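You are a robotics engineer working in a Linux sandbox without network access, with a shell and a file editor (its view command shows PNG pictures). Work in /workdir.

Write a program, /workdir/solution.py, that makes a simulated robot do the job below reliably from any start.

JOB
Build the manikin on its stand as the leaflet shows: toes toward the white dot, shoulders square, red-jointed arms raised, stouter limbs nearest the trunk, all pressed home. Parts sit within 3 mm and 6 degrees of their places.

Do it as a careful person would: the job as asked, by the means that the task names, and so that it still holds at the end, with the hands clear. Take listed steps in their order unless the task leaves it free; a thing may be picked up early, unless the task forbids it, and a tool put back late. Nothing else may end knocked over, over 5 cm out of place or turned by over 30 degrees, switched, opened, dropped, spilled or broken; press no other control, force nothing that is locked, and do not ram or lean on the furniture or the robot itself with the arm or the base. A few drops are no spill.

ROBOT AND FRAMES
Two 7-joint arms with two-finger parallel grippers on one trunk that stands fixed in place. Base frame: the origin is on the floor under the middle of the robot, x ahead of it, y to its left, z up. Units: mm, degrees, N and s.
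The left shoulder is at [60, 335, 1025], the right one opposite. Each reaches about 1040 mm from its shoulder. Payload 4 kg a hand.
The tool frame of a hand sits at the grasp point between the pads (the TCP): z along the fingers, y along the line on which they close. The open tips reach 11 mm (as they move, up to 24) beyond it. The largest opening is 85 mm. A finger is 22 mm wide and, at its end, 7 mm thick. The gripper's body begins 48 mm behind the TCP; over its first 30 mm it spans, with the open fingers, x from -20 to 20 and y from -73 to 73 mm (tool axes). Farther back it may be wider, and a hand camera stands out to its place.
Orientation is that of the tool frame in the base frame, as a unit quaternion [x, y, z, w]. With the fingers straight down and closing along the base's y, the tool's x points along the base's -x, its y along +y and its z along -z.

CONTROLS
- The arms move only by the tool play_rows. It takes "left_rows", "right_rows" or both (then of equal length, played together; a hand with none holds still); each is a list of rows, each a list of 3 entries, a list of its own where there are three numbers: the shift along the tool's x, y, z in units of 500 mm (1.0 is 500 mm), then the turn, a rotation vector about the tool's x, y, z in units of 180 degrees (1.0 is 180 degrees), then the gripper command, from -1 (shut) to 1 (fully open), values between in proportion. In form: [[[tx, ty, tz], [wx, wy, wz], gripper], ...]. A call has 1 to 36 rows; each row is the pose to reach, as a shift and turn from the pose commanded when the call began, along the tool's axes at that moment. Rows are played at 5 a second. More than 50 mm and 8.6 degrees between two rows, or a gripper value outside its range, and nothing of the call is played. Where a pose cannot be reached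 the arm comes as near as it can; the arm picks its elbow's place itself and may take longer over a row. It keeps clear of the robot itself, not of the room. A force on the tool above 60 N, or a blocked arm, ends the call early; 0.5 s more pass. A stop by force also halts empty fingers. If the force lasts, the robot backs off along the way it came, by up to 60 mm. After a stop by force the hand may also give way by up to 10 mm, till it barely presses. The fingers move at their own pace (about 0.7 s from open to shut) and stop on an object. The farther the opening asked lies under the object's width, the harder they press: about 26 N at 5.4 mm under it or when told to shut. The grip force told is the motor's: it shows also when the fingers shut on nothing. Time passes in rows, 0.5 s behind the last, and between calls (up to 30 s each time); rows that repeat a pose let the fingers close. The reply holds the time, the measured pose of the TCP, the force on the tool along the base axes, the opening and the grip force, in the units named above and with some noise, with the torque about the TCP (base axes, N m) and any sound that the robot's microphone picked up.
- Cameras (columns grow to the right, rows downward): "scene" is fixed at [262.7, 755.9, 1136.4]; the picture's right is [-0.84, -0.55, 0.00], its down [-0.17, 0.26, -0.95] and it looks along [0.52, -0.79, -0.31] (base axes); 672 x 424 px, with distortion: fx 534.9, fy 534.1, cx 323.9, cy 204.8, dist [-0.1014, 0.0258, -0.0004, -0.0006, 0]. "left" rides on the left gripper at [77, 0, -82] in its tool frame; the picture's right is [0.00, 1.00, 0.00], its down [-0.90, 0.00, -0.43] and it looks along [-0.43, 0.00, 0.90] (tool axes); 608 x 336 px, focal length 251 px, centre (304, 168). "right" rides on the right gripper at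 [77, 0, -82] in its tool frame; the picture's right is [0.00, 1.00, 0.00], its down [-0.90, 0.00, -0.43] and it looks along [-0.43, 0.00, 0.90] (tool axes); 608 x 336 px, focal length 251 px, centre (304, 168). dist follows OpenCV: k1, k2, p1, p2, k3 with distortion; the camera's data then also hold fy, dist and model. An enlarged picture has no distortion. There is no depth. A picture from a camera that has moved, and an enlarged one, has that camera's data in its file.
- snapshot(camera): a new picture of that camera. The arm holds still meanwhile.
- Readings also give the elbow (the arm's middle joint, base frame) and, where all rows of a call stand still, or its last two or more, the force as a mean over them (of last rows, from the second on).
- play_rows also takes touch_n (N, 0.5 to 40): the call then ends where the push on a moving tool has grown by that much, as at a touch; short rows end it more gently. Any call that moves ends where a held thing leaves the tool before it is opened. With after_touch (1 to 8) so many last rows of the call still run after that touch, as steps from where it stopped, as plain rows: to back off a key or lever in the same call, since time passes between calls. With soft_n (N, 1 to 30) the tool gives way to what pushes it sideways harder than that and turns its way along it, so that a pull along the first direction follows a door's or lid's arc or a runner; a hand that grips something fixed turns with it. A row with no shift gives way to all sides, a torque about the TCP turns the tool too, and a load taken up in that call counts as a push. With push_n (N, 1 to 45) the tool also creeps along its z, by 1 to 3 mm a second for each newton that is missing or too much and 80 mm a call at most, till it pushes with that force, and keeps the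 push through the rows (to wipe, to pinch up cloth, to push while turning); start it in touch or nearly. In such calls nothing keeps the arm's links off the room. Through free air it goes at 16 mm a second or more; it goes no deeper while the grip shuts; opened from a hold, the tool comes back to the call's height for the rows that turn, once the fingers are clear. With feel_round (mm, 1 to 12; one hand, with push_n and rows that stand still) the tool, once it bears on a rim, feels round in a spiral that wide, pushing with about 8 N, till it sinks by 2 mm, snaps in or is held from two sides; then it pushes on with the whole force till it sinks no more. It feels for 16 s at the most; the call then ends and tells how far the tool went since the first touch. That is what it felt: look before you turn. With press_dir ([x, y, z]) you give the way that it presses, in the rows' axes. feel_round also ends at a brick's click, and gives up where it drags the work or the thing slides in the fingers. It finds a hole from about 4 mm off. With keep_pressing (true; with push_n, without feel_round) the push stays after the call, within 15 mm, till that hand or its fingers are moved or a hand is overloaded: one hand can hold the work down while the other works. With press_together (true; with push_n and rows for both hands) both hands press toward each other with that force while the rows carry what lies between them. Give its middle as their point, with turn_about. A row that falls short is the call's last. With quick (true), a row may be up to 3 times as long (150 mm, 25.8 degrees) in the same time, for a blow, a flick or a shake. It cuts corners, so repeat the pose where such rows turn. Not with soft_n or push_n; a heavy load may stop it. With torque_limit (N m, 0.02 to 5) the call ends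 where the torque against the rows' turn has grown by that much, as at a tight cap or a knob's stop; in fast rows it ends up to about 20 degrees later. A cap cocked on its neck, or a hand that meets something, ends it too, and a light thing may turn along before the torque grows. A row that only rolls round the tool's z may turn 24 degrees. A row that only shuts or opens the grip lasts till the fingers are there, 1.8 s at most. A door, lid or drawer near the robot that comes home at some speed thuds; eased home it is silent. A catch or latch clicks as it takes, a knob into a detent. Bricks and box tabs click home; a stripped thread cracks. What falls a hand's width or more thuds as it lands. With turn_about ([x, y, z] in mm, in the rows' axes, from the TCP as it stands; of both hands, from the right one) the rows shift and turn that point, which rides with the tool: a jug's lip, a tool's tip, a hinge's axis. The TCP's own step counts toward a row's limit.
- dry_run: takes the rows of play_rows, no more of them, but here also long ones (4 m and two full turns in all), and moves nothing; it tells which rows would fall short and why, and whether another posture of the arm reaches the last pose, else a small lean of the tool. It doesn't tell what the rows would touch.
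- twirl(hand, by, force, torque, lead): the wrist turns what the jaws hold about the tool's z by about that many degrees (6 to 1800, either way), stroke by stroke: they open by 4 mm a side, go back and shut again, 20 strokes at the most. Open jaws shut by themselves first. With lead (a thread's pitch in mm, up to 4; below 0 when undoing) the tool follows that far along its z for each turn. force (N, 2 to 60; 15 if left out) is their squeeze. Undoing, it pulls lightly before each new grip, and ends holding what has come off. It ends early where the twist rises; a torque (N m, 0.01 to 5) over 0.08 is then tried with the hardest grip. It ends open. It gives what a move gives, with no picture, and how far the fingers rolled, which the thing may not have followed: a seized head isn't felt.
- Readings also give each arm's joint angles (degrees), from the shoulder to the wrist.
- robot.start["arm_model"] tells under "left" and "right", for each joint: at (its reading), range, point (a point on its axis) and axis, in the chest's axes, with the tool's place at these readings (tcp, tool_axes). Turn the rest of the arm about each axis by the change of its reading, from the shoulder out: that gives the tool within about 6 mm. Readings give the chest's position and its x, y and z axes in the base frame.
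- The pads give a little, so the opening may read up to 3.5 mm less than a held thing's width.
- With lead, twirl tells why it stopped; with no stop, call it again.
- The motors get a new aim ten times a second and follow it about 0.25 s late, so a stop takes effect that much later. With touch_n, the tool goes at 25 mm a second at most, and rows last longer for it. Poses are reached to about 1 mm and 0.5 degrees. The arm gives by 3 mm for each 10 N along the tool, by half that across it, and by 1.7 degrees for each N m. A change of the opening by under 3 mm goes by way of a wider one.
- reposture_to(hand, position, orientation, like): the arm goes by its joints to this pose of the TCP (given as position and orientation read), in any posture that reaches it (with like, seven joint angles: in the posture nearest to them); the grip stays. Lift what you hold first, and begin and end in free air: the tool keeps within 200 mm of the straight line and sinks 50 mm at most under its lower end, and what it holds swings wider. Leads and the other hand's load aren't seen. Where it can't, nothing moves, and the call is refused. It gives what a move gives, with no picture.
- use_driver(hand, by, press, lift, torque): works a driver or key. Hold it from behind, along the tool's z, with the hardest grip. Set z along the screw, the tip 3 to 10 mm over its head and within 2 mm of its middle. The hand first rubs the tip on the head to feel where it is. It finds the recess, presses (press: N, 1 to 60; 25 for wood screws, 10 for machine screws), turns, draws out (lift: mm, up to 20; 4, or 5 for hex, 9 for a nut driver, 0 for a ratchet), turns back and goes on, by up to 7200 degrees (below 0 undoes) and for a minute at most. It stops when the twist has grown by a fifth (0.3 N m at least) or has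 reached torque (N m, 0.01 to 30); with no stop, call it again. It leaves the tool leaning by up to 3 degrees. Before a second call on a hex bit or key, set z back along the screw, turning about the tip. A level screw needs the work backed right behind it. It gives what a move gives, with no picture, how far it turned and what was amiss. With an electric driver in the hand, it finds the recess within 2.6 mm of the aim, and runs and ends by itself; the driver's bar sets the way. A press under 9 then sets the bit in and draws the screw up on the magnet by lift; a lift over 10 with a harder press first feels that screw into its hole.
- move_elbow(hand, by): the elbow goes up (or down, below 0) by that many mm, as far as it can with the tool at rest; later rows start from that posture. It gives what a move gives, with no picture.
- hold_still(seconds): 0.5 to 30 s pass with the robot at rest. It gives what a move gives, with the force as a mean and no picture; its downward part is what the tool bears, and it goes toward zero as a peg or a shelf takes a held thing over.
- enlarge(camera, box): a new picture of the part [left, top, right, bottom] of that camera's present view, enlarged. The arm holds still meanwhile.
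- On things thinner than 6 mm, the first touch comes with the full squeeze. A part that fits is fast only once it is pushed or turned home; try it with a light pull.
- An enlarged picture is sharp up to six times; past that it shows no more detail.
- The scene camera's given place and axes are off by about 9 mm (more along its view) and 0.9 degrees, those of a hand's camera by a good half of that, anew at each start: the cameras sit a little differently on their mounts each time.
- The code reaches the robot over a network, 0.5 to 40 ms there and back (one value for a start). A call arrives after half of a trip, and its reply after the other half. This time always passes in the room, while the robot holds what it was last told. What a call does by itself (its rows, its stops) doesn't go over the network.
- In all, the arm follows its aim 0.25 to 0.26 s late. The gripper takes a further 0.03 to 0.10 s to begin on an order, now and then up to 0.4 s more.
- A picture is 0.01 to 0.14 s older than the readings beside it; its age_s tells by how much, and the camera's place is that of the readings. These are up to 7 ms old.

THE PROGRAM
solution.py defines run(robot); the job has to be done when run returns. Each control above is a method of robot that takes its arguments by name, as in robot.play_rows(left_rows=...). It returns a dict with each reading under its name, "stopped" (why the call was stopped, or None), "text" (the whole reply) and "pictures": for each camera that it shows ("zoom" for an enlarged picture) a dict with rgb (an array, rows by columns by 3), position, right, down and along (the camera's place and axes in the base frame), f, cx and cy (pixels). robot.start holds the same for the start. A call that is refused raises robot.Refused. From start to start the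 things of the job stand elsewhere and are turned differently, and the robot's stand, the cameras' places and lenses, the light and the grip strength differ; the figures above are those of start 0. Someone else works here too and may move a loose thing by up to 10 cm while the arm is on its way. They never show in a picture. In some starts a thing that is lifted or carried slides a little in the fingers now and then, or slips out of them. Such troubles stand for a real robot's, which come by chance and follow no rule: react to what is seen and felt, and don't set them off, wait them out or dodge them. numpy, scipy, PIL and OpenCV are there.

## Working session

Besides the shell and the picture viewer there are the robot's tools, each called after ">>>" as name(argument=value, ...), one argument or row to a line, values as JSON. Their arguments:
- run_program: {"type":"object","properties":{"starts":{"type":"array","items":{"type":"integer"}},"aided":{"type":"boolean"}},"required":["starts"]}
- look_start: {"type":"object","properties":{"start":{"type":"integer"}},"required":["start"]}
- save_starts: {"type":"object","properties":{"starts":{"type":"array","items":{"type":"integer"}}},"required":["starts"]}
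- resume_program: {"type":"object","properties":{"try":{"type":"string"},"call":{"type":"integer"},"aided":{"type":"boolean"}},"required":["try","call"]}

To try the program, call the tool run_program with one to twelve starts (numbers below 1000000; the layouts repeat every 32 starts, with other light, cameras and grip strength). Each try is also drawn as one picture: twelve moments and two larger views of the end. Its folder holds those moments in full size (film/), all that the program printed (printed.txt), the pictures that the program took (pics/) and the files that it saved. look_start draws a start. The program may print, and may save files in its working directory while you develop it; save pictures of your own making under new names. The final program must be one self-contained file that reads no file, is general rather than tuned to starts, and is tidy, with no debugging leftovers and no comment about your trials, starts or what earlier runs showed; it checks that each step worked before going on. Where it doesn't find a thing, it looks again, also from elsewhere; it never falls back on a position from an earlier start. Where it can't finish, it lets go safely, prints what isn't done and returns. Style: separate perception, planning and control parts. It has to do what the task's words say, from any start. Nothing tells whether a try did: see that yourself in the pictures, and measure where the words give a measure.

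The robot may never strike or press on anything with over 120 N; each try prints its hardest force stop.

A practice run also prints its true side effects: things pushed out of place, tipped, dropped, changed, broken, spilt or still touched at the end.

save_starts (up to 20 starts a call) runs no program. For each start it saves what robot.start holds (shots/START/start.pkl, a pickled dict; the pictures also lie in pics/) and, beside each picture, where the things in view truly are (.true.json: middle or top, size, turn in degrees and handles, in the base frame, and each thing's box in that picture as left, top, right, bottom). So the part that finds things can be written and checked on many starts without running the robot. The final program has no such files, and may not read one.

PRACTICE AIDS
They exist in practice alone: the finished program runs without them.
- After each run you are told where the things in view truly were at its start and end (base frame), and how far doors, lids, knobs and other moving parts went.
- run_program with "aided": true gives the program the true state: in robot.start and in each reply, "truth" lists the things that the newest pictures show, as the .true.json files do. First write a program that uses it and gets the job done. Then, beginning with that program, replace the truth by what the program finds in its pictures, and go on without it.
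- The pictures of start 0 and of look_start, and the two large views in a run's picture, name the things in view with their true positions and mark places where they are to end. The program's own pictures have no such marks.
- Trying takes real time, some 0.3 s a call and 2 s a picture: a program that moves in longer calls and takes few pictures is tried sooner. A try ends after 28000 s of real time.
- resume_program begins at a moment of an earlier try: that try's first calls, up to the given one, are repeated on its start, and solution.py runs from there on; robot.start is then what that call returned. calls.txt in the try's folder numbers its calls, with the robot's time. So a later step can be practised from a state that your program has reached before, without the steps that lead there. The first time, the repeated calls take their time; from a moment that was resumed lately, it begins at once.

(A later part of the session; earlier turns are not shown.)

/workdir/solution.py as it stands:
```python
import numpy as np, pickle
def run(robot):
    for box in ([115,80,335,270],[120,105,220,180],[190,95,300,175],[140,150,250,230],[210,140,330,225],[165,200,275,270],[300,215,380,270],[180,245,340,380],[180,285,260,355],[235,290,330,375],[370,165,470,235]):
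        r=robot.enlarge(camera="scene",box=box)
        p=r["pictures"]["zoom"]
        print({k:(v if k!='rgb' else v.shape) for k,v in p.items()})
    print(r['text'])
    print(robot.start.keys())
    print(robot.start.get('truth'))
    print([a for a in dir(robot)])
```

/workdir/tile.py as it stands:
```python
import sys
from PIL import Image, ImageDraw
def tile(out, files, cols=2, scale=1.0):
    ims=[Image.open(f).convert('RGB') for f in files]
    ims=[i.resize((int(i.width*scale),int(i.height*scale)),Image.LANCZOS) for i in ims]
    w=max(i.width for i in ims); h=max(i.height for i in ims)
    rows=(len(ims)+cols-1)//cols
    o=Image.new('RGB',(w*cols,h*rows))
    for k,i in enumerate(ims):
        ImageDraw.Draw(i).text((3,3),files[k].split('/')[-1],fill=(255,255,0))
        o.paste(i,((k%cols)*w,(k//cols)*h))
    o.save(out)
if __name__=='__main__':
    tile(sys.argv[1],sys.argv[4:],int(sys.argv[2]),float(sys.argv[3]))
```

View /workdir/v/a.png

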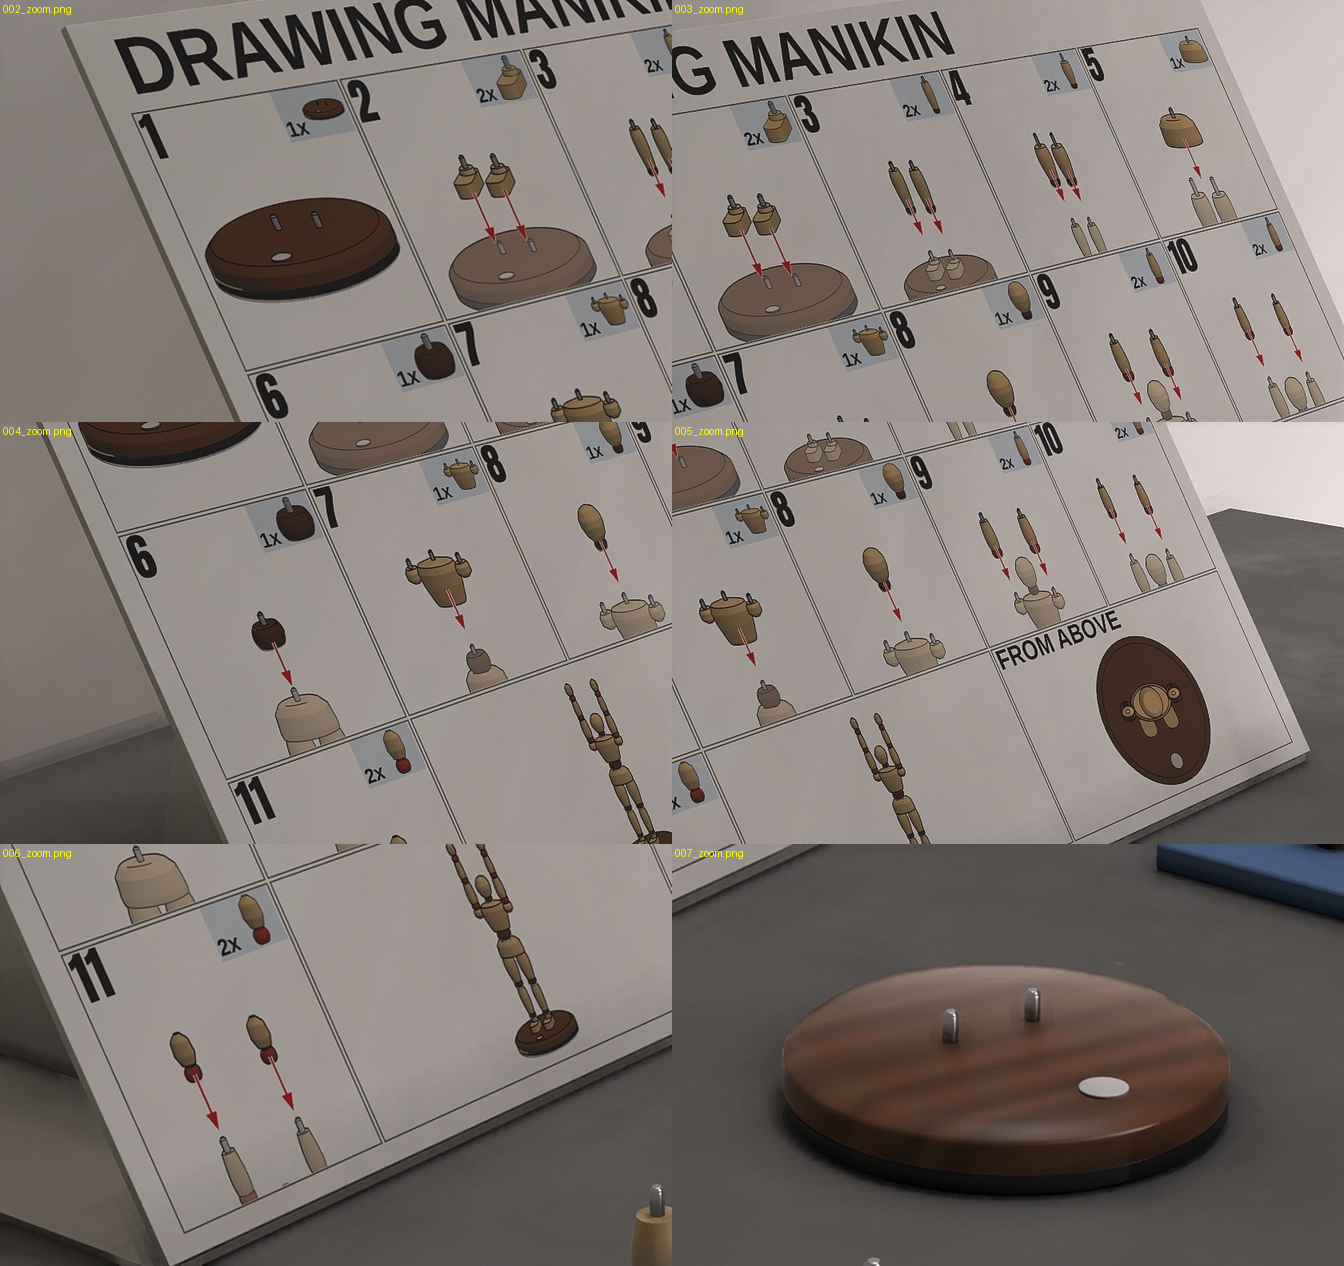

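View /workdir/v/b.png

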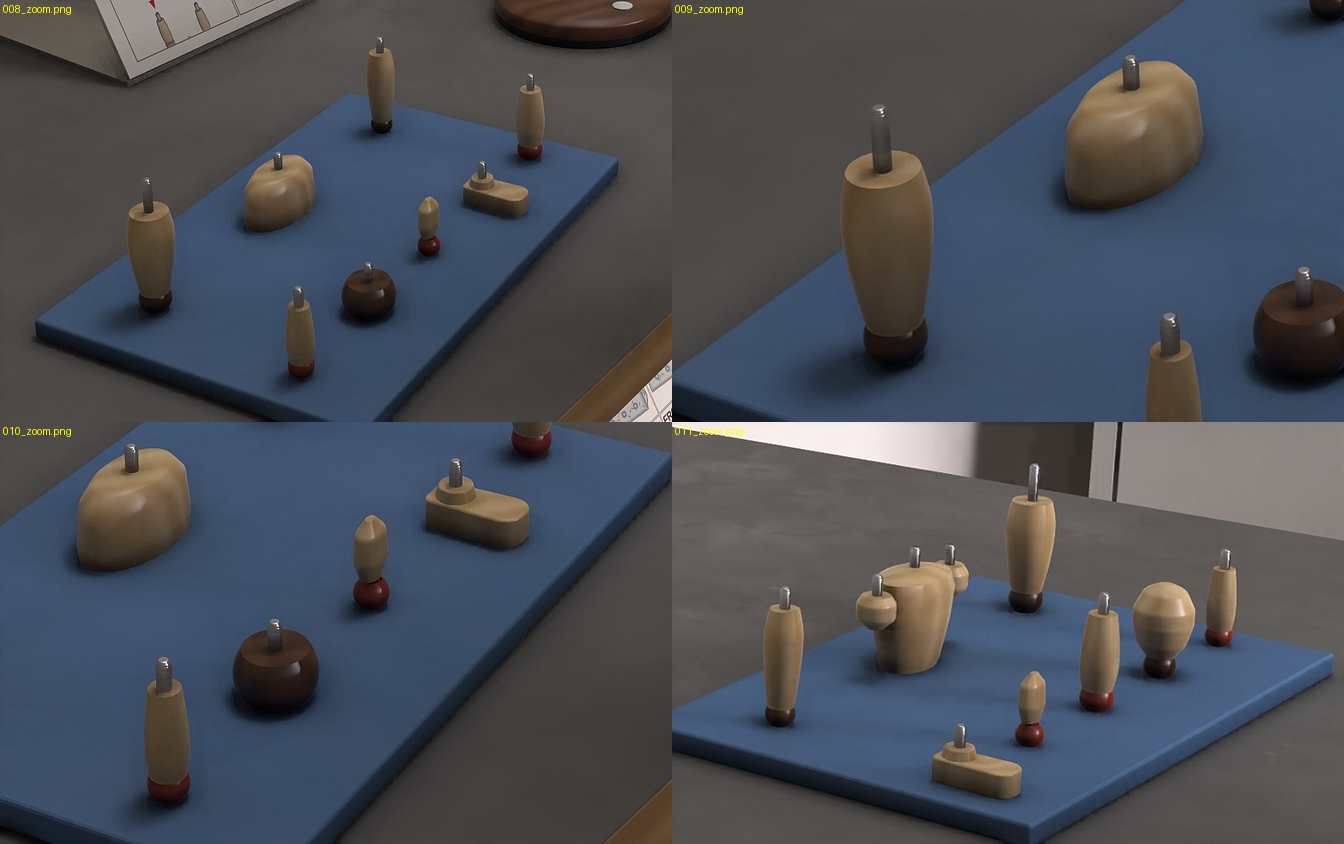

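```bash
cd /workdir; cat > base.py <<'EOF'
import numpy as np, pickle, cv2
from scipy.spatial.transform import Rotation as Rot
np.set_printoptions(precision=2,suppress=True,linewidth=170)
def down(yaw):
    return Rot.from_euler('z',yaw,degrees=True).as_matrix()@np.diag([-1.,1,-1])
def gcmd(w): return float(np.clip(w/42.5-1,-1,1))
class H:
    def __init__(s,robot,name):
        s.r=robot; s.n=name; s.last=robot.start; s.g=gcmd(min(85,robot.start[name+'_gripper_width'])) if robot.start[name+'_grip_force']<5 else -1.; s.log=[]
    @property
    def p(s): return np.array(s.last[s.n+'_position'],float)
    @property
    def R(s): return Rot.from_quat(s.last[s.n+'_orientation']).as_matrix()
    @property
    def F(s): return np.array(s.last[s.n+'_contact_force'],float)
    @property
    def w(s): return s.last[s.n+'_gripper_width']
    def rows(s,rows,**k):
        s.last=s.r.play_rows(**{s.n+'_rows':rows},**k); return s.last
    def move(s,p=None,R=None,w=None,step=40,rstep=8,hold=0,**k):
        p0,R0=s.p,s.R
        p=p0 if p is None else np.array(p,float); R=R0 if R is None else R
        if w is not None: s.g=gcmd(w)
        d=R0.T@(p-p0); rv=Rot.from_matrix(R0.T@R).as_rotvec(degrees=True)
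        n=max(1,int(np.ceil(max(np.linalg.norm(d)/step,np.linalg.norm(rv)/rstep))))
        rows=[[list(d*i/n/500),list(rv*i/n/180),s.g] for i in range(1,n+1)]
        rows+= [rows[-1]]*hold
        return s.rows(rows,**k)
    def say(s,t=''):
        l=s.last
        ex=[x for x in l['text'].split('\n') if not x.startswith(('left_','right_','chest','time_s'))]
        print(t,'t',l['time_s'],s.n,s.p,Rot.from_matrix(s.R@np.diag([-1.,1,-1])).as_euler('xyz',degrees=True),'F',s.F,'T',l[s.n+'_ft_torque'],'w',s.w,'gf',l[s.n+'_grip_force'],'stop',l['stopped'],ex)
    def cam(s):
        R=s.R; Rc=R@np.array([[0,1,0],[-.9026,0,-.4305],[-.4305,0,.9026]]).T
        return s.p+R@np.array([77,0,-82.]),Rc
    def zoom(s,P,size=60,tag=''):
        c,Rc=s.cam(); q=Rc.T@(np.array(P,float)-c); u=304+250.7*q[0]/q[2]; v=168+250.7*q[1]/q[2]
        h=max(28,250.7*size/2/q[2]); w=h*608/336
        box=[int(max(0,u-w)),int(max(0,v-h)),int(min(608,u+w)),int(min(336,v+h))]
        s.last=r=s.r.enlarge(camera=s.n,box=box)
        s.log.append(dict(tag=tag,P=P,pic=r['pictures']['zoom'],p=s.p,R=s.R,w=s.w,box=box,truth=r.get('truth'),j=r[s.n+'_joint angles']))
        return r
    def snap(s,tag=''):
        s.last=r=s.r.snapshot(camera=s.n)
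        s.log.append(dict(tag=tag,pic=r['pictures'][s.n],p=s.p,R=s.R,w=s.w,truth=r.get('truth'),j=r[s.n+'_joint angles']))
        return r
def find(tr,name,side):
    c=[t for t in tr if t['name']=='manikin '+name and (side==0 or t['centre'][1]*side>0)]
    return c[0]
EOF
cat base.py > solution.py; cat >> solution.py <<'EOF'
def run(robot):
    L=H(robot,'left'); Rr=H(robot,'right')
    tr=robot.start['truth']
    st=np.array(find(tr,'stand',0)['centre']); st[2]=760
    for yaw,dz,dx in [(0,150,0),(0,60,0),(45,60,0),(90,60,0),(90,130,0),(120,60,0),(-20,60,0)]:
        r=L.move([st[0]+dx,st[1],st[2]+dz],down(yaw)); L.say(); print(r['left_joint angles'], r['pictures'].keys())
        if dz>100: L.snap()
        L.zoom(st,70,'stand')
    print(r['text'])
    f=np.array(find(tr,'foot',1)['centre'])
    L.move([st[0],st[1],900],down(0))
    L.move([f[0],f[1]+60,920],down(0)); L.snap()
    L.move([f[0],f[1],850],down(98)); L.say(); L.snap(); L.zoom(f,50,'foot')
    L.move(w=45,hold=3); L.say(); L.snap()
    L.move(w=0,hold=3); L.say(); L.snap()
    pickle.dump(L.log,open('log.pkl','wb'))
EOF
```

```text
(no output)
```

>>> run_program(
  starts=[0],
  aided=true,
)

```text
start 0: the program crashed; ended at 2 s after 2 calls; force stops 0; side effects: none; picture: runs/004_start0/film.png
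truly, at the start (base frame, mm): manikin stand middle [765.0, -31.0, 753.0], turned -111.0 degrees; manikin hip block middle [745.0, 263.0, 764.0], turned -82.0 degrees; manikin foot middle [665.0, 202.0, 759.0], turned -82.0 degrees; manikin shin middle [757.0, 174.0, 775.0], turned -82.0 degrees; manikin thigh middle [733.0, 353.0, 779.0], turned -82.0 degrees; manikin foot middle [692.0, -207.0, 759.0], turned -95.0 degrees; manikin shin middle [778.0, -224.0, 775.0], turned -95.0 degrees; manikin thigh middle [762.0, -404.0, 779.0], turned -95.0 degrees; manikin waist ball middle [659.0, 302.0, 760.0], turned -82.0 degrees; manikin chest middle [770.0, -314.0, 772.0], turned -95.0 degrees; manikin head middle [686.0, -357.0, 767.0], turned -95.0 degrees; manikin upper arm middle [679.0, 154.0, 771.0], turned -82.0 degrees; manikin forearm middle [652.0, 352.0, 768.0], turned -82.0 degrees; manikin hand middle [665.0, 253.0, 762.0], turned -82.0 degrees; manikin upper arm middle [691.0, -307.0, 771.0], turned -95.0 degrees; manikin forearm middle [682.0, -407.0, 768.0], turned -95.0 degrees
truly, at the end (base frame, mm): manikin stand middle [765.0, -31.0, 753.0], turned -111.0 degrees; manikin hip block middle [745.0, 263.0, 764.0], turned -82.0 degrees; manikin foot middle [665.0, 202.0, 759.0], turned -82.0 degrees; manikin shin middle [757.0, 174.0, 775.0], turned -82.0 degrees; manikin thigh middle [733.0, 353.0, 779.0], turned -82.0 degrees; manikin foot middle [692.0, -207.0, 759.0], turned -95.0 degrees; manikin shin middle [778.0, -224.0, 775.0], turned -95.0 degrees; manikin thigh middle [762.0, -404.0, 779.0], turned -95.0 degrees; manikin waist ball middle [659.0, 302.0, 760.0], turned -82.0 degrees; manikin chest middle [770.0, -314.0, 772.0], turned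 -95.0 degrees; manikin head middle [686.0, -357.0, 767.0], turned -95.0 degrees; manikin upper arm middle [679.0, 154.0, 771.0], turned -82.0 degrees; manikin forearm middle [652.0, 352.0, 768.0], turned -82.0 degrees; manikin hand middle [665.0, 253.0, 762.0], turned -82.0 degrees; manikin upper arm middle [691.0, -307.0, 771.0], turned -95.0 degrees; manikin forearm middle [682.0, -407.0, 768.0], turned -95.0 degrees
 t 2.4 left [689.3  21.3 938.8] [-0.11 -0.11 -0.11] F [-1.1 -0.1 -0.7] T [-0.01, -0.01, -0.02] w 85.2 gf 0.0 stop None ['left hand out of reach, approached as far as the arm can: row 6 (row 6: joint 4 at its end (1 is at the shoulder); short by 24.0 mm and 0.0 degrees)', "left joints allow a turn about the tool's z of: [20.0, -320.0]"]
[25.9, 72.3, -25.0, 1.1, 24.8, 106.6, 153.7] dict_keys([])
Traceback (most recent call last):
  File "solution.py", line 56, in run
    if dz>100: L.snap()
               ~~~~~~^^
  File "solution.py", line 45, in snap
    s.log.append(dict(tag=tag,pic=r['pictures'][s.n],p=s.p,R=s.R,w=s.w,truth=r.get('truth'),j=r[s.n+'_joint angles']))
                                                       ^^^
  File "solution.py", line 11, in p
    def p(s): return np.array(s.last[s.n+'_position'],float)
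                              ~~~~~~^^^^^^^^^^^^^^^^^
KeyError: 'left_position'
```

```bash
cd /workdir; python3 - <<'EOF'
s=open('base.py').read()
s=s.replace("s.last=r=s.r.enlarge","r=s.r.enlarge").replace("s.last=r=s.r.snapshot","r=s.r.snapshot").replace("j=r[s.n+'_joint angles']","j=s.last[s.n+'_joint angles']")
s+='''
def tilt(az,th):
    return Rot.from_euler('ZY',[az,-th],degrees=True).as_matrix()@np.diag([1.,-1,-1])
def roll_over(h):
    sg=-1 if h.n=='left' else 1
    print(h.last[h.n+'_joint angles'])
    h.rows([[[0,0,0],[0,0,sg*i/9],h.g] for i in range(1,10)]); h.say(); print(h.last[h.n+'_joint angles'])
def look(h,P,az,th,dist,roll=0,off=0):
    R=tilt(az,th)@Rot.from_euler('z',roll,degrees=True).as_matrix()
    al=R@np.array([-np.sin(np.radians(25.5+off)),0,np.cos(np.radians(25.5+off))])
    p=np.array(P)-al*dist-R@np.array([77,0,-82.])
    h.move(p,R,hold=1)
'''
open('base.py','w').write(s)
EOF
cat base.py > solution.py; cat >> solution.py <<'EOF'
def run(robot):
    L=H(robot,'left'); Rr=H(robot,'right')
    tr=robot.start['truth']
    st=np.array(find(tr,'stand',0)['centre']); st[2]=760
    for h,s in ((L,1),(Rr,-1)):
        roll_over(h)
        h.move([600,s*270,950],tilt(0,40)); h.say(); h.snap('mat')
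        for az,th,d,ro,off in [(-26,40,200,0,0),(-26,60,200,0,0),(-60,60,200,0,0),(10,60,200,0,0),(-26,50,200,60,0),(-26,50,200,-60,0),(-26,50,300,0,0),(-26,80,220,0,0),(-26,50,170,0,-15)]:
            look(h,st,az*s,th,d,ro,off); h.say(); print(h.last[h.n+'_joint angles'])
            h.zoom(st,70,'stand')
        h.snap()
        h.move([600,s*270,950],tilt(0,40))
    L.move(w=45,hold=3); L.say(); L.snap()
    L.move(w=0,hold=3); L.say(); L.snap()
    pickle.dump(L.log+Rr.log,open('log.pkl','wb'))
EOF
```

```text
(no output)
```

>>> run_program(
  starts=[0],
  aided=true,
)

```text
start 0: the program ran to its end; ended at 64 s after 50 calls; force stops 0; side effects: none; picture: runs/005_start0/film.png
truly, at the start (base frame, mm): manikin stand middle [765.0, -31.0, 753.0], turned -111.0 degrees; manikin hip block middle [745.0, 263.0, 764.0], turned -82.0 degrees; manikin foot middle [665.0, 202.0, 759.0], turned -82.0 degrees; manikin shin middle [757.0, 174.0, 775.0], turned -82.0 degrees; manikin thigh middle [733.0, 353.0, 779.0], turned -82.0 degrees; manikin foot middle [692.0, -207.0, 759.0], turned -95.0 degrees; manikin shin middle [778.0, -224.0, 775.0], turned -95.0 degrees; manikin thigh middle [762.0, -404.0, 779.0], turned -95.0 degrees; manikin waist ball middle [659.0, 302.0, 760.0], turned -82.0 degrees; manikin chest middle [770.0, -314.0, 772.0], turned -95.0 degrees; manikin head middle [686.0, -357.0, 767.0], turned -95.0 degrees; manikin upper arm middle [679.0, 154.0, 771.0], turned -82.0 degrees; manikin forearm middle [652.0, 352.0, 768.0], turned -82.0 degrees; manikin hand middle [665.0, 253.0, 762.0], turned -82.0 degrees; manikin upper arm middle [691.0, -307.0, 771.0], turned -95.0 degrees; manikin forearm middle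 [682.0, -407.0, 768.0], turned -95.0 degrees
truly, at the end (base frame, mm): manikin stand middle [765.0, -31.0, 753.0], turned -111.0 degrees; manikin hip block middle [745.0, 263.0, 764.0], turned -82.0 degrees; manikin foot middle [665.0, 202.0, 759.0], turned -82.0 degrees; manikin shin middle [757.0, 174.0, 775.0], turned -82.0 degrees; manikin thigh middle [733.0, 353.0, 779.0], turned -82.0 degrees; manikin foot middle [692.0, -207.0, 759.0], turned -95.0 degrees; manikin shin middle [778.0, -224.0, 775.0], turned -95.0 degrees; manikin thigh middle [762.0, -404.0, 779.0], turned -95.0 degrees; manikin waist ball middle [659.0, 302.0, 760.0], turned -82.0 degrees; manikin chest middle [770.0, -314.0, 772.0], turned -95.0 degrees; manikin head middle [686.0, -357.0, 767.0], turned -95.0 degrees; manikin upper arm middle [679.0, 154.0, 771.0], turned -82.0 degrees; manikin forearm middle [652.0, 352.0, 768.0], turned -82.0 degrees; manikin hand middle [665.0, 253.0, 762.0], turned -82.0 degrees; manikin upper arm middle [691.0, -307.0, 771.0], turned -95.0 degrees; manikin forearm middle [682.0, -407.0, 768.0], turned -95.0 degrees
40.4] [   0.12   40.31 -153.87] F [-0.9  0.4 -0.1] T [0.04, 0.01, -0.01] w 85.2 gf 0.0 stop None ["right joints allow a turn about the tool's z of: [260.0, -20.0]"]
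[45.6, 52.2, 40.7, 93.5, -98.1, 28.5, 83.4]
 t 40.6 right [691.7 -66.4 818.7] [  -0.3    59.84 -154.57] F [-0.2 -0.1  0.2] T [-0.03, -0.02, 0.01] w 85.2 gf 0.2 stop None ["right joints allow a turn about the tool's z of: [310.0, -150.0]"]
[1.3, 58.0, -28.3, 111.2, -7.0, -45.1, 29.5]
 t 42.5 right [ 726.  -102.1  817.6] [  -0.43   59.94 -120.43] F [-0.1  0.   0.6] T [0.02, 0.01, 0.01] w 85.2 gf 0.0 stop None ["right joints allow a turn about the tool's z of: [310.0, -150.0]"]
[-32.6, 82.8, -67.4, 86.4, 36.9, 11.8, 47.8]
 t 45.3 right [685.1 -17.4 815.7] [  0.13  60.24 170.39] F [ 0.1 -0.3 -0.8] T [0.03, 0.01, 0.02] w 85.2 gf 0.1 stop None ["right joints allow a turn about the tool's z of: [290.0, -110.0]"]
[24.8, 64.7, -33.9, 92.4, -61.5, -70.5, 42.5]
 t 47.4 right [702.2 -70.4 827.8] [-46.22  22.34 136.22] F [0.4 0.  0. ] T [0.01, 0.0, 0.01] w 85.2 gf 0.1 stop None ["right joints allow a turn about the tool's z of: [270.0, -290.0]"]
[-12.2, 63.6, -53.7, 103.7, -40.9, -37.1, 16.0]
 t 51.4 right [696.9 -55.2 826.7] [ 45.88  22.08 -84.31] F [ 0.2 -0.3 -0.1] T [0.0, 0.0, -0.04] w 85.2 gf 0.0 stop None ["right joints allow a turn about the tool's z of: [360.0, -160.0]"]
[12.7, 49.4, -14.0, 104.2, -10.1, -23.0, 80.3]
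 t 53.7 right [664.9 -80.1 921.1] [  -0.56   49.95 -154.64] F [ 0.4 -0.7 -0.3] T [0.03, 0.01, 0.02] w 85.2 gf 0.1 stop None ["right joints allow a turn about the tool's z of: [340.0, -250.0]"]
[-0.7, 38.1, -30.6, 109.5, -36.0, -17.7, 49.5]
 t 55.6 right [665.2 -81.1 797.5] [  -0.22   80.1  -154.22] F [-0.6 -0.4 -0.2] T [-0.01, 0.01, -0.01] w 85.2 gf 0.0 stop None ["right joints allow a turn about the tool's z of: [280.0, -170.0]"]
[-9.4, 81.7, -37.0, 116.6, 16.7, -80.4, 40.1]
 t 57.2 right [678.9 -71.2 779. ] [   0.2    50.26 -153.98] F [-0.6 -0.3  0.2] T [0.03, -0.01, 0.02] w 85.2 gf 0.0 stop None ["right joints allow a turn about the tool's z of: [320.0, -200.0]"]
[-3.4, 61.5, -37.1, 108.0, -22.9, -37.2, 49.4]
 t 61.7 left [598.7 271.9 949.8] [   0.05   39.88 -179.86] F [ 0.  -0.1 -0.6] T [-0.03, -0.02, -0.02] w 45.3 gf 0.1 stop None ["left joints allow a turn about the tool's z of: [120.0, -240.0]"]
 t 63.6 left [598.7 271.9 949.8] [   0.05   39.88 -179.86] F [1.  0.6 0.6] T [0.01, -0.02, 0.0] w 0.0 gf 21.5 stop None ["left joints allow a turn about the tool's z of: [120.0, -240.0]"]
```

```bash
cd /workdir; cut -c1-330 runs/005_start0/printed.txt | head -30; ls runs/005_start0 runs/005_start0/pics/*.png | tr '\n' ' '
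```

```text
[4.8, 32.9, -32.3, 74.6, 17.3, 77.4, 143.4]
 t 3.0 left [ 528.3  128.7 1004. ] [   0.12    0.34 -179.66] F [-0.8 -0.3 -0.9] T [0.01, 0.02, -0.02] w 85.2 gf 0.0 stop None ["left joints allow a turn about the tool's z of: [190.0, -200.0]"]
[61.0, 46.2, 79.3, 77.3, -45.4, 91.0, 12.2]
 t 4.8 left [599.8 268.5 951.9] [ -0.3   39.51 179.16] F [ 0.6 -0.4  0.6] T [0.02, -0.01, -0.04] w 85.2 gf 0.0 stop None ["left joints allow a turn about the tool's z of: [100.0, -240.0]"]
 t 7.2 left [715.6  -4.9 841.3] [  0.27  40.22 154.51] F [ 0.1 -0.1  0.6] T [-0.02, 0.02, -0.02] w 85.2 gf 0.0 stop None ["left joints allow a turn about the tool's z of: [170.0, -240.0]"]
[58.6, 62.2, 60.2, 88.3, -99.0, 39.9, 66.7]
 t 9.1 left [693.    5.9 817.6] [ -0.49  59.91 153.7 ] F [-0.6 -0.1 -1.3] T [0.0, -0.02, -0.01] w 85.2 gf 0.1 stop None ["left joints allow a turn about the tool's z of: [140.0, -340.0]"]
[68.0, 78.2, 68.6, 108.4, -153.6, 55.7, 99.9]
 t 10.8 left [724.7  37.4 815.5] [  0.29  60.15 120.1 ] F [ 0.2 -0.9  0.2] T [-0.01, -0.06, 0.03] w 85.2 gf 0.2 stop None ["left joints allow a turn about the tool's z of: [90.0, -310.0]"]
[41.4, 82.6, 71.7, 88.8, -138.8, 93.5, 112.9]
 t 13.7 left [685.8 -44.9 816.7] [   0.22   60.22 -169.8 ] F [ 0.   0.1 -0.7] T [0.02, -0.01, -0.01] w 85.2 gf 0.2 stop None ["left joints allow a turn about the tool's z of: [130.0, -270.0]"]
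[75.1, 71.2, 49.4, 83.7, -136.3, -15.8, 65.1]
 t 16.7 left [696.1  -5.9 827.5] [-45.72  22.41  84.29] F [ 0.2 -0.2  0.1] T [0.02, 0.01, 0.01] w 85.2 gf 0.1 stop None ["left joints allow a turn about the tool's z of: [100.0, -360.0]"]
[70.2, 93.2, 96.6, 100.9, -134.6, 70.2, 121.7]
 t 20.6 left [703.3   7.8 826.4] [  45.86   22.57 -136.48] F [ 0.5  0.9 -0.1] T [0.03, 0.03, -0.01] w 85.2 gf 0.0 stop None ["left joints allow a turn about the tool's z of: [210.0, -280.0]"]
[62.2, 66.8, 62.3, 100.9, -130.8, 44.4, 33.7]
 t 22.9 left [664.8  17.3 922.6] [ -0.1   50.01 153.81] F [ 0.4 -0.6  0. ] T [0.02, 0.02, -0.03] w 85.2 gf 0.1 stop None ["left joints allow a turn about the tool's z of: [170.0, -340.0]"]
[72.4, 65.6, 84.2, 106.9, -117.7, 57.1, 77.4]
 t 25.1 left [664.2  16.1 827.2] [  0.67  72.77 154.8 ] F [ 0.4 -0.5  0.3] T [-0.01, 0.01, 0.01] w 85.2 gf 0.1 stop None ['left hand out of reach, approached as far as the arm can: row 4 (row 4: joint 5 at its end (1 is at the shoulder); short by 30.0 mm and 7.0 degrees)', "left joints allow a turn about the tool's z of: [20.0, 
[77.5, 111.1, 91.0, 117.7, -175.3, 69.2, 71.0]
 t 26.5 left [680.5  12.4 777.9] [ -0.19  50.   153.9 ] F [-0.2 -0.2 -0.1] T [0.02, -0.03, 0.01] w 85.2 gf 0.0 stop None ["left joints allow a turn about the tool's z of: [140.0, -340.0]"]
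[70.9, 96.9, 90.9, 105.3, -141.6, 69.4, 67.7]
[-25.1, 32.2, -63.1, 84.9, 28.8, 80.5, 140.9]
 t 31.9 right [ 492.6 -230.2 1026.2] [ -0.11   0.11 179.77] F [ 0.7 -0.7  1.4] T [0.04, -0.05, 0.0] w 85.2 gf 0.1 stop None ["right joints allow a turn about the tool's z of: [120.0, -180.0]"]
[57.0, 32.1, 73.0, 87.9, -31.0, 82.8, 17.2]
 t 33.8 right [ 599.1 -271.5  950.1] [   0.29   39.77 -179.53] F [-0.8  0.8  0.1] T [0.0, 0.0, 0.0] w 85.2 gf 0.0 stop None ["right joints allow a turn about the tool's z of: [250.0, -100.0]"]
 t 35.9 right [715.7 -52.6 840.4] [   0.12   40.31 -153.87] F [-0.9  0.4 -0.1] T [0.04, 0.01, -0.01] w 85.2 gf 0.0 stop None ["right joints allow a turn about the tool's z of: [260.0, -20.0]"]
[45.6, 52.2, 40.7, 93.5, -98.1, 28.5, 83.4]
 t 40.6 right [691.7 -66.4 818.7] [  -0.3    59.84 -154.57] F [-0.2 -0.1  0.2] T [-0.03, -0.02, 0.01] w 85.2 gf 0.2 stop None ["right joints allow a turn about the tool's z of: [310.0, -150.0]"]
[1.3, 58.0, -28.3, 111.2, -7.0, -45.1, 29.5]
runs/005_start0/pics/000_left.png runs/005_start0/pics/000_right.png runs/005_start0/pics/000_scene.png runs/005_start0/pics/003_left.png runs/005_start0/pics/006_zoom.png runs/005_start0/pics/008_zoom.png runs/005_start0/pics/010_zoom.png runs/005_start0/pics/013_zoom.png runs/005_start0/pics/015_zoom.png runs/005_start0/pics/018_zoom.png runs/005_start0/pics/020_zoom.png runs/005_start0/pics/022_zoom.png runs/005_start0/pics/025_zoom.png runs/005_start0/pics/026_left.png runs/005_start0/pics/031_right.png runs/005_start0/pics/033_zoom.png runs/005_start0/pics/036_zoom.png runs/005_start0/pics/038_zoom.png runs/005_start0/pics/040_zoom.png runs/005_start0/pics/043_zoom.png runs/005_start0/pics/045_zoom.png runs/005_start0/pics/048_zoom.png runs/005_start0/pics/050_zoom.png runs/005_start0/pics/052_zoom.png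 runs/005_start0/pics/053_right.png runs/005_start0/pics/057_left.png runs/005_start0/pics/059_left.png  runs/005_start0: calls.txt film film.png log.pkl pics printed.txt solution.py 
```

View /workdir/runs/005_start0/film.png

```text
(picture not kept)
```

```bash
cd /workdir; python3 tile.py v/a.png 3 0.75 runs/005_start0/pics/0[012]*_zoom.png runs/005_start0/pics/003_left.png runs/005_start0/pics/057_left.png runs/005_start0/pics/059_left.png; cat runs/005_start0/pics/006_zoom.json
```

```text
{"position": [720.9, -7.5, 953.4], "right": [-0.4351, -0.9004, 0.0031], "down": [-0.8715, 0.4202, -0.2529], "along": [0.2264, -0.1128, -0.9675], "f": 958.7, "cx": 298.3, "cy": 166.1, "age_s": 0.08}
```

View /workdir/v/a.png

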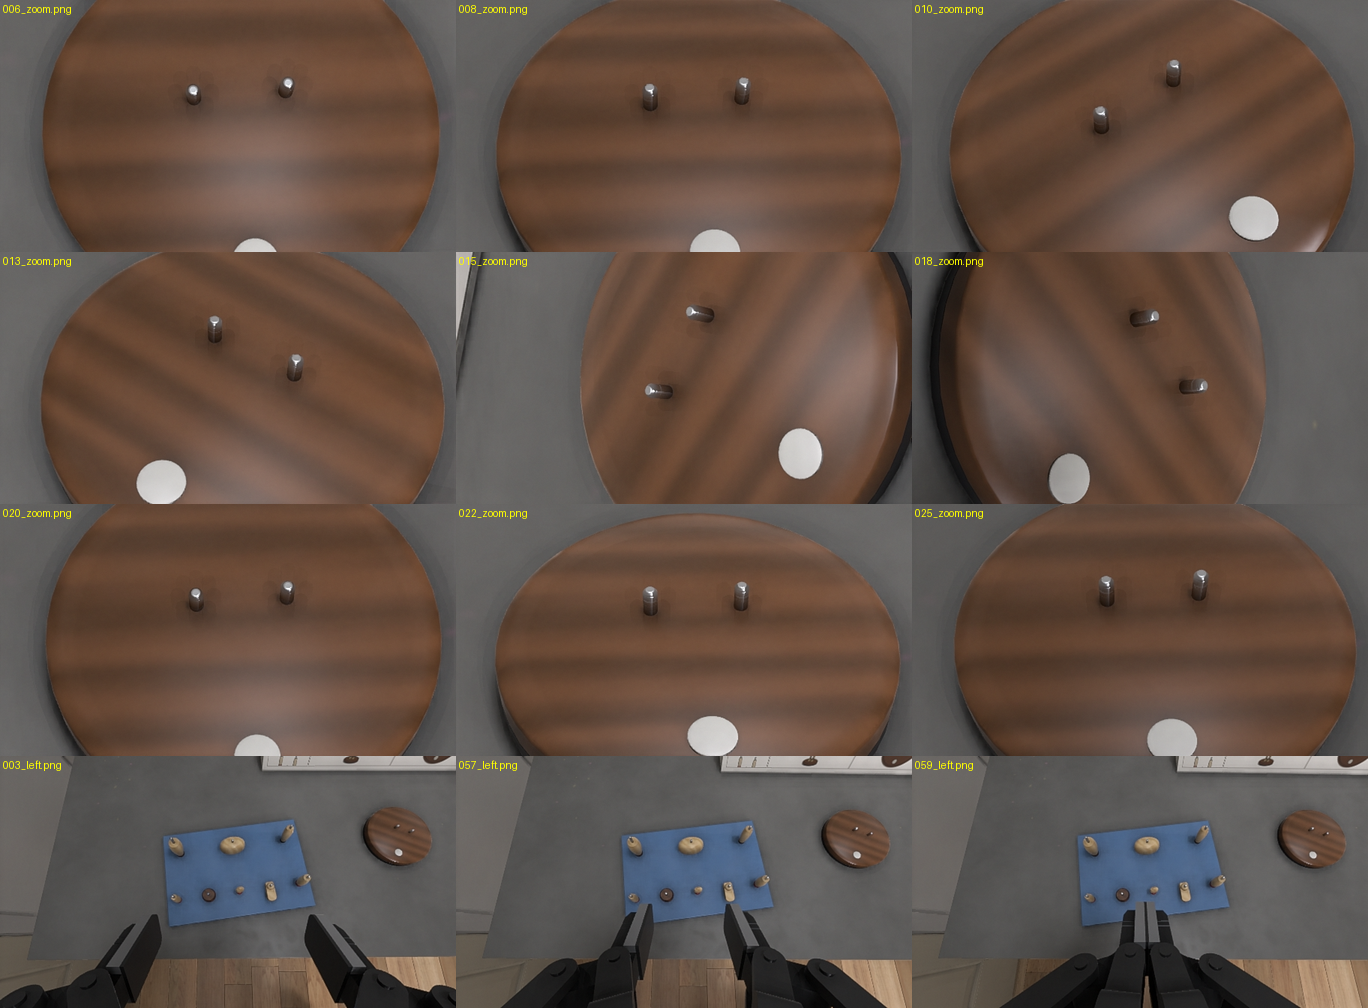

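```bash
cd /workdir; cat > cal0.py <<'EOF'
import pickle,numpy as np,cv2
from scipy.optimize import least_squares
from scipy.spatial.transform import Rotation as Rot
from scipy import ndimage as ni
np.set_printoptions(precision=3,suppress=True,linewidth=170)
log=pickle.load(open('runs/005_start0/log.pkl','rb'))
V=[l for l in log if l['tag']=='stand']
obs=[]
for k,l in enumerate(V):
    p=l['pic']; im=p['rgb'].astype(float); Rc=np.array([p['right'],p['down'],p['along']]).T
    print(k,l['R'].T@(p['position']-l['p']),Rot.from_matrix(l['R'].T@Rc).as_euler('xyz',degrees=True))
    b=im[...,2]
    m=(im.min(2)>150).astype(np.uint8)
    n,lab,stt,cen=cv2.connectedComponentsWithStats(m)
    i=1+np.argmax(stt[1:,4]*(stt[1:,2]<100)*(stt[1:,3]<100))
    c=max(cv2.findContours((lab==i).astype(np.uint8),cv2.RETR_EXTERNAL,cv2.CHAIN_APPROX_NONE)[0],key=len)[:,0].astype(float)
    c=c[c[:,1]<332]
    d=c-cen[i]; d/=np.linalg.norm(d,axis=1)[:,None]
    t=np.arange(-4,4.01,.25); S=c[:,None]+t[None,:,None]*d[:,None]
    pr=ni.map_coordinates(b,[S[...,1],S[...,0]],order=1,mode='nearest'); g=np.maximum(-np.gradient(pr,axis=1),0)**2
    c=c+((g*t).sum(1)/g.sum(1))[:,None]*d
    obs.append((k//9,p,Rc,c[::3]))
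def res(x,ret=False):
    out=[]
    for h,p,Rc,c in obs:
        t=x[4+6*h:7+6*h]; w=x[7+6*h:10+6*h]
        R=Rc@Rot.from_rotvec(w,degrees=True).as_matrix(); o=p['position']+Rc@t
        d=np.c_[(c[:,0]+.5-p['cx'])/p['f'],(c[:,1]+.5-p['cy'])/p['f'],np.ones(len(c))]@R.T
        P=o+d*((x[2]-o[2])/d[:,2])[:,None]
        e=P[:,:2]-x[:2]; r=np.linalg.norm(e,axis=1)
        out.append(r-x[3])
        if ret: print(h,len(c),np.linalg.lstsq(np.c_[e/r[:,None],np.ones(len(r))],r-x[3],rcond=None)[0])
    return np.concatenate(out+[x[4:]/np.tile([5,5,5,.5,.5,.5],2)*.3])
x=np.r_[730,-15,759,6,np.zeros(12)]
s=least_squares(res,x); print(s.x); res(s.x,True)
EOF
python3 cal0.py
```

```text
0 [ 76.897   0.445 -81.78 ] [-25.574   0.066  90.113]
1 [ 77.027   0.545 -81.697] [-25.544  -0.032  90.035]
2 [ 77.238   0.72  -81.182] [-25.655  -0.028  90.05 ]
3 [ 76.753   0.063 -81.914] [-25.475  -0.045  90.07 ]
4 [ 77.451   0.156 -81.45 ] [-25.564  -0.032  90.029]
5 [ 76.401   0.417 -81.793] [-25.486  -0.046  90.077]
6 [ 76.708   0.392 -81.74 ] [-25.53   -0.182  89.99 ]
7 [ 76.919   0.483 -81.82 ] [-25.529  -0.01   90.08 ]
8 [ 76.804   0.389 -81.622] [-25.469   0.018  90.121]
9 [ 75.991  -0.636 -81.228] [-25.498  -0.068  90.103]
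10 [ 75.772  -0.952 -81.379] [-25.491   0.043  90.046]
11 [ 76.33   -0.957 -81.121] [-25.4     0.064  90.11 ]
12 [ 76.033  -0.141 -81.982] [-25.469  -0.088  90.15 ]
13 [ 75.863   0.282 -81.496] [-25.513  -0.023  90.067]
14 [ 76.956  -1.394 -81.532] [-25.405   0.028  90.064]
15 [ 75.954  -0.735 -81.368] [-25.487  -0.053  90.109]
16 [ 76.071  -1.045 -81.792] [-25.462  -0.023  90.078]
17 [ 75.849  -1.052 -81.461] [-25.506  -0.008  89.983]
[730.536 -20.562 757.639   6.411  -2.308   1.766  11.81    0.108   0.032  -1.216 -10.707   5.876  19.024  -0.506   3.231  10.495]
0 18 [-0.054  0.502 -0.503]
0 27 [ 0.205  0.12  -0.498]
0 58 [-0.963 -1.039 -0.559]
0 48 [ 1.191  2.189 -0.701]
0 58 [-0.827  0.08  -0.539]
0 53 [ 0.466 -0.569 -1.282]
0 25 [ 0.169  0.612 -0.478]
0 45 [ 1.274 -0.305 -0.521]
0 41 [-0.028  1.129 -0.595]
1 56 [-2.687  4.842 -2.711]
1 54 [-2.663  2.855 -1.887]
1 50 [ 2.646  1.171 -1.438]
1 26 [ 4.374 -1.294  2.717]
1 7 [ 6127.139 -3991.427 -7286.159]
1 56 [ 3.339 -0.927 -1.397]
1 54 [-1.786 -1.793 -1.145]
1 49 [-1.85   1.081 -1.223]
1 53 [-17.223 -14.078 -17.535]
```

```bash
cd /workdir; python3 tile.py v/a.png 3 0.6 runs/005_start0/pics/0[345]*_zoom.png; python3 - <<'EOF'
s=open('/workdir/cal0.py').read()
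s=s.replace("m=(im.min(2)>150).astype(np.uint8)","g_=cv2.GaussianBlur(b,(0,0),6); m=(b>0.78*g_.max()).astype(np.uint8)").replace("    print(k,l['R']","    #print(k,l['R']")
s=s.replace("res(s.x,True)","res(s.x,True)")
open('/workdir/cal0.py','w').write(s)
EOF
python3 cal0.py
```

```text
[727.991 -17.45  758.755   5.996  -3.913   4.063   5.676   0.154   0.287  -0.031  -2.071  -0.378  -1.05   -0.409  -0.106  -0.605]
0 18 [-0.099  0.109  0.067]
0 27 [-0.437 -0.003 -0.002]
0 58 [0.101 0.159 0.036]
0 47 [0.019 0.    0.048]
0 58 [0.393 0.035 0.059]
0 49 [-0.151 -0.275  0.07 ]
0 25 [ 0.099 -0.181  0.002]
0 45 [-0.087 -0.062  0.039]
0 40 [ 0.329 -0.415  0.016]
1 55 [ 0.401  0.15  -0.035]
1 54 [-0.308 -0.519 -0.064]
1 50 [ 0.438  0.282 -0.026]
1 26 [-0.24   0.061 -0.06 ]
1 10 [-0.213  0.124 -0.035]
1 56 [-0.204  0.533 -0.041]
1 54 [-0.179  0.075 -0.01 ]
1 49 [ 0.067 -0.136 -0.02 ]
1 53 [-0.339  0.007 -0.059]
```

View /workdir/v/a.png

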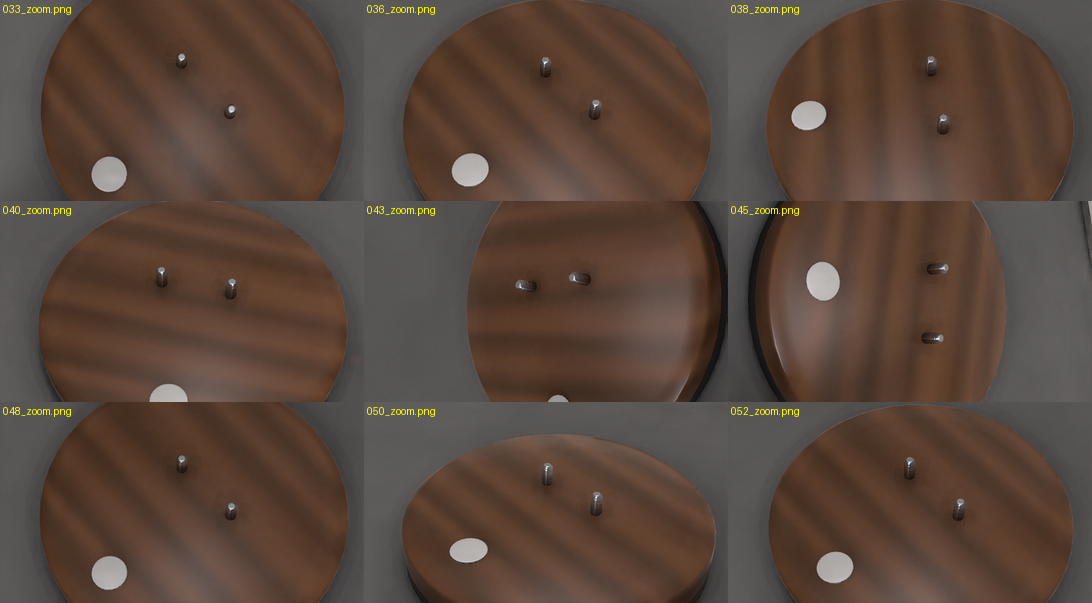

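```bash
cd /workdir; python3 - <<'EOF'
s=open('/workdir/cal0.py').read()
s=s.replace("obs.append((k//9,p,Rc,c[::3]))","""
    import sys
    if 'tcp' in sys.argv:
        p=dict(p); p['position']=l['p']+Rc@Rot.from_euler('xyz',[-25.5,0,90],degrees=True).as_matrix().T@np.array([77,0,-82.])
    obs.append((k//9,p,Rc,c[::3]))""")
s=s.replace("/p['f'],(c[:,1]+.5-p['cy'])/p['f']","/(p['f']*(1+x[16+h])),(c[:,1]+.5-p['cy'])/(p['f']*(1+x[16+h]))").replace("np.zeros(12)]","np.zeros(14)]").replace("x[4:]/np.tile([5,5,5,.5,.5,.5],2)*.3","x[4:]/np.r_[np.tile([5,5,5,.5,.5,.5],2),.02,.02]*.3")
open('/workdir/cal0.py','w').write(s)
EOF
python3 cal0.py; python3 cal0.py tcp; python3 - <<'EOF'
import pickle,numpy as np
from scipy.spatial.transform import Rotation as Rot
np.set_printoptions(precision=2,suppress=True,linewidth=170)
for s in range(8):
    st=pickle.load(open(f'/workdir/shots/{s}/start.pkl','rb'))
    for h in ('left','right'):
        p=st['pictures'][h]; R=Rot.from_quat(st[h+'_orientation']).as_matrix(); Rc=np.array([p['right'],p['down'],p['along']]).T
        print(s,h,R.T@(p['position']-st[h+'_position']),Rot.from_matrix(R.T@Rc).as_euler('xyz',degrees=True), np.array(st['arm_model'][h]['tcp'])+st['chest position']-st[h+'_position'])
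EOF
```

```text
[727.849 -17.368 758.692   6.004  -3.502   5.195  20.006   0.607   0.164   0.054  -2.014  -0.384  -3.166  -0.441  -0.155  -0.554  -0.09    0.011]
0 18 [-0.227  0.128  0.141]
0 27 [-0.433 -0.036  0.041]
0 58 [0.054 0.064 0.063]
0 47 [0.075 0.086 0.079]
0 58 [ 0.392 -0.012  0.052]
0 49 [-0.11  -0.233  0.066]
0 25 [-0.173 -0.048  0.246]
0 45 [-0.25   0.027  0.116]
0 40 [ 0.22  -0.347 -0.049]
1 55 [ 0.385  0.156 -0.038]
1 54 [-0.313 -0.51  -0.066]
1 50 [ 0.435  0.207 -0.032]
1 26 [-0.199  0.129 -0.062]
1 10 [-0.134  0.33  -0.023]
1 56 [-0.193  0.403 -0.034]
1 54 [-0.15   0.091 -0.037]
1 49 [ 0.079 -0.138 -0.028]
1 53 [-0.24   0.064 -0.047]
[728.663 -17.57  758.76    5.982  -3.149   3.55   12.126   0.12    0.035  -0.526  -2.816  -0.073   0.055  -0.349  -0.047  -0.667  -0.028  -0.003]
0 18 [0.023 0.052 0.056]
0 27 [-0.383  0.045 -0.018]
0 58 [0.195 0.076 0.012]
0 47 [ 0.056 -0.151  0.021]
0 58 [-0.016 -0.053  0.024]
0 49 [-0.042  0.101  0.034]
0 25 [-0.081  0.021  0.061]
0 45 [-0.003 -0.073  0.037]
0 40 [ 0.081 -0.099 -0.042]
1 55 [0.178 0.18  0.003]
1 54 [-0.217 -0.369 -0.015]
1 50 [0.027 0.094 0.014]
1 26 [-0.134  0.116 -0.034]
1 10 [-0.094  0.81   0.04 ]
1 56 [ 0.018 -0.033  0.007]
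1 54 [-0.124  0.043  0.025]
1 49 [ 0.399 -0.151  0.011]
1 53 [-0.144  0.181 -0.015]
0 left [ 77.3   -0.55 -81.3 ] [-25.5    0.08  89.96] [ 0.   0.  -0.2]
0 right [ 77.8    0.34 -80.8 ] [-25.52   0.13  89.97] [ 0.1 -0.1 -0.2]
1 left [ 76.2  -0.1 -81.8] [-25.44   0.05  90.05] [-0.1 -0.  -0.1]
1 right [ 77.24  -1.05 -80.75] [-25.4    0.08  89.99] [-0.1 -0.2 -0.1]
2 left [ 76.9  -0.5 -81.9] [-25.57  -0.07  90.04] [0.  0.1 0. ]
2 right [ 77.5   0.  -80.9] [-25.57  -0.06  90.02] [ 0.3  0.2 -0.2]
3 left [ 77.4   -0.45 -81.5 ] [-25.49  -0.02  89.94] [0.2 0.1 0. ]
3 right [ 77.3    0.45 -80.5 ] [-25.55  -0.01  89.95] [0.2 0.3 0.1]
4 left [ 76.7   0.5 -81.6] [-25.47   0.04  90.04] [0.2 0.1 0. ]
4 right [ 76.    -0.25 -80.6 ] [-25.5    0.07  89.94] [ 0.4  0.1 -0.1]
5 left [ 77.3  -0.1 -81.4] [-25.52   0.09  89.95] [-0.1  0.   0.1]
5 right [ 76.84   0.85 -81.05] [-25.48   0.13  89.87] [-0.1  0.2  0.2]
6 left [ 76.7  -0.3 -81.8] [-25.47   0.02  90.03] [0.1 0.3 0.1]
6 right [ 77.5  -0.5 -80.8] [-25.49   0.01  90.  ] [0.4 0.1 0. ]
7 left [ 76.8    0.55 -81.4 ] [-25.52  -0.01  89.91] [0.  0.2 0. ]
7 right [ 76.1   -0.05 -81.  ] [-25.56   0.03  89.95] [0.2 0.3 0.2]
```

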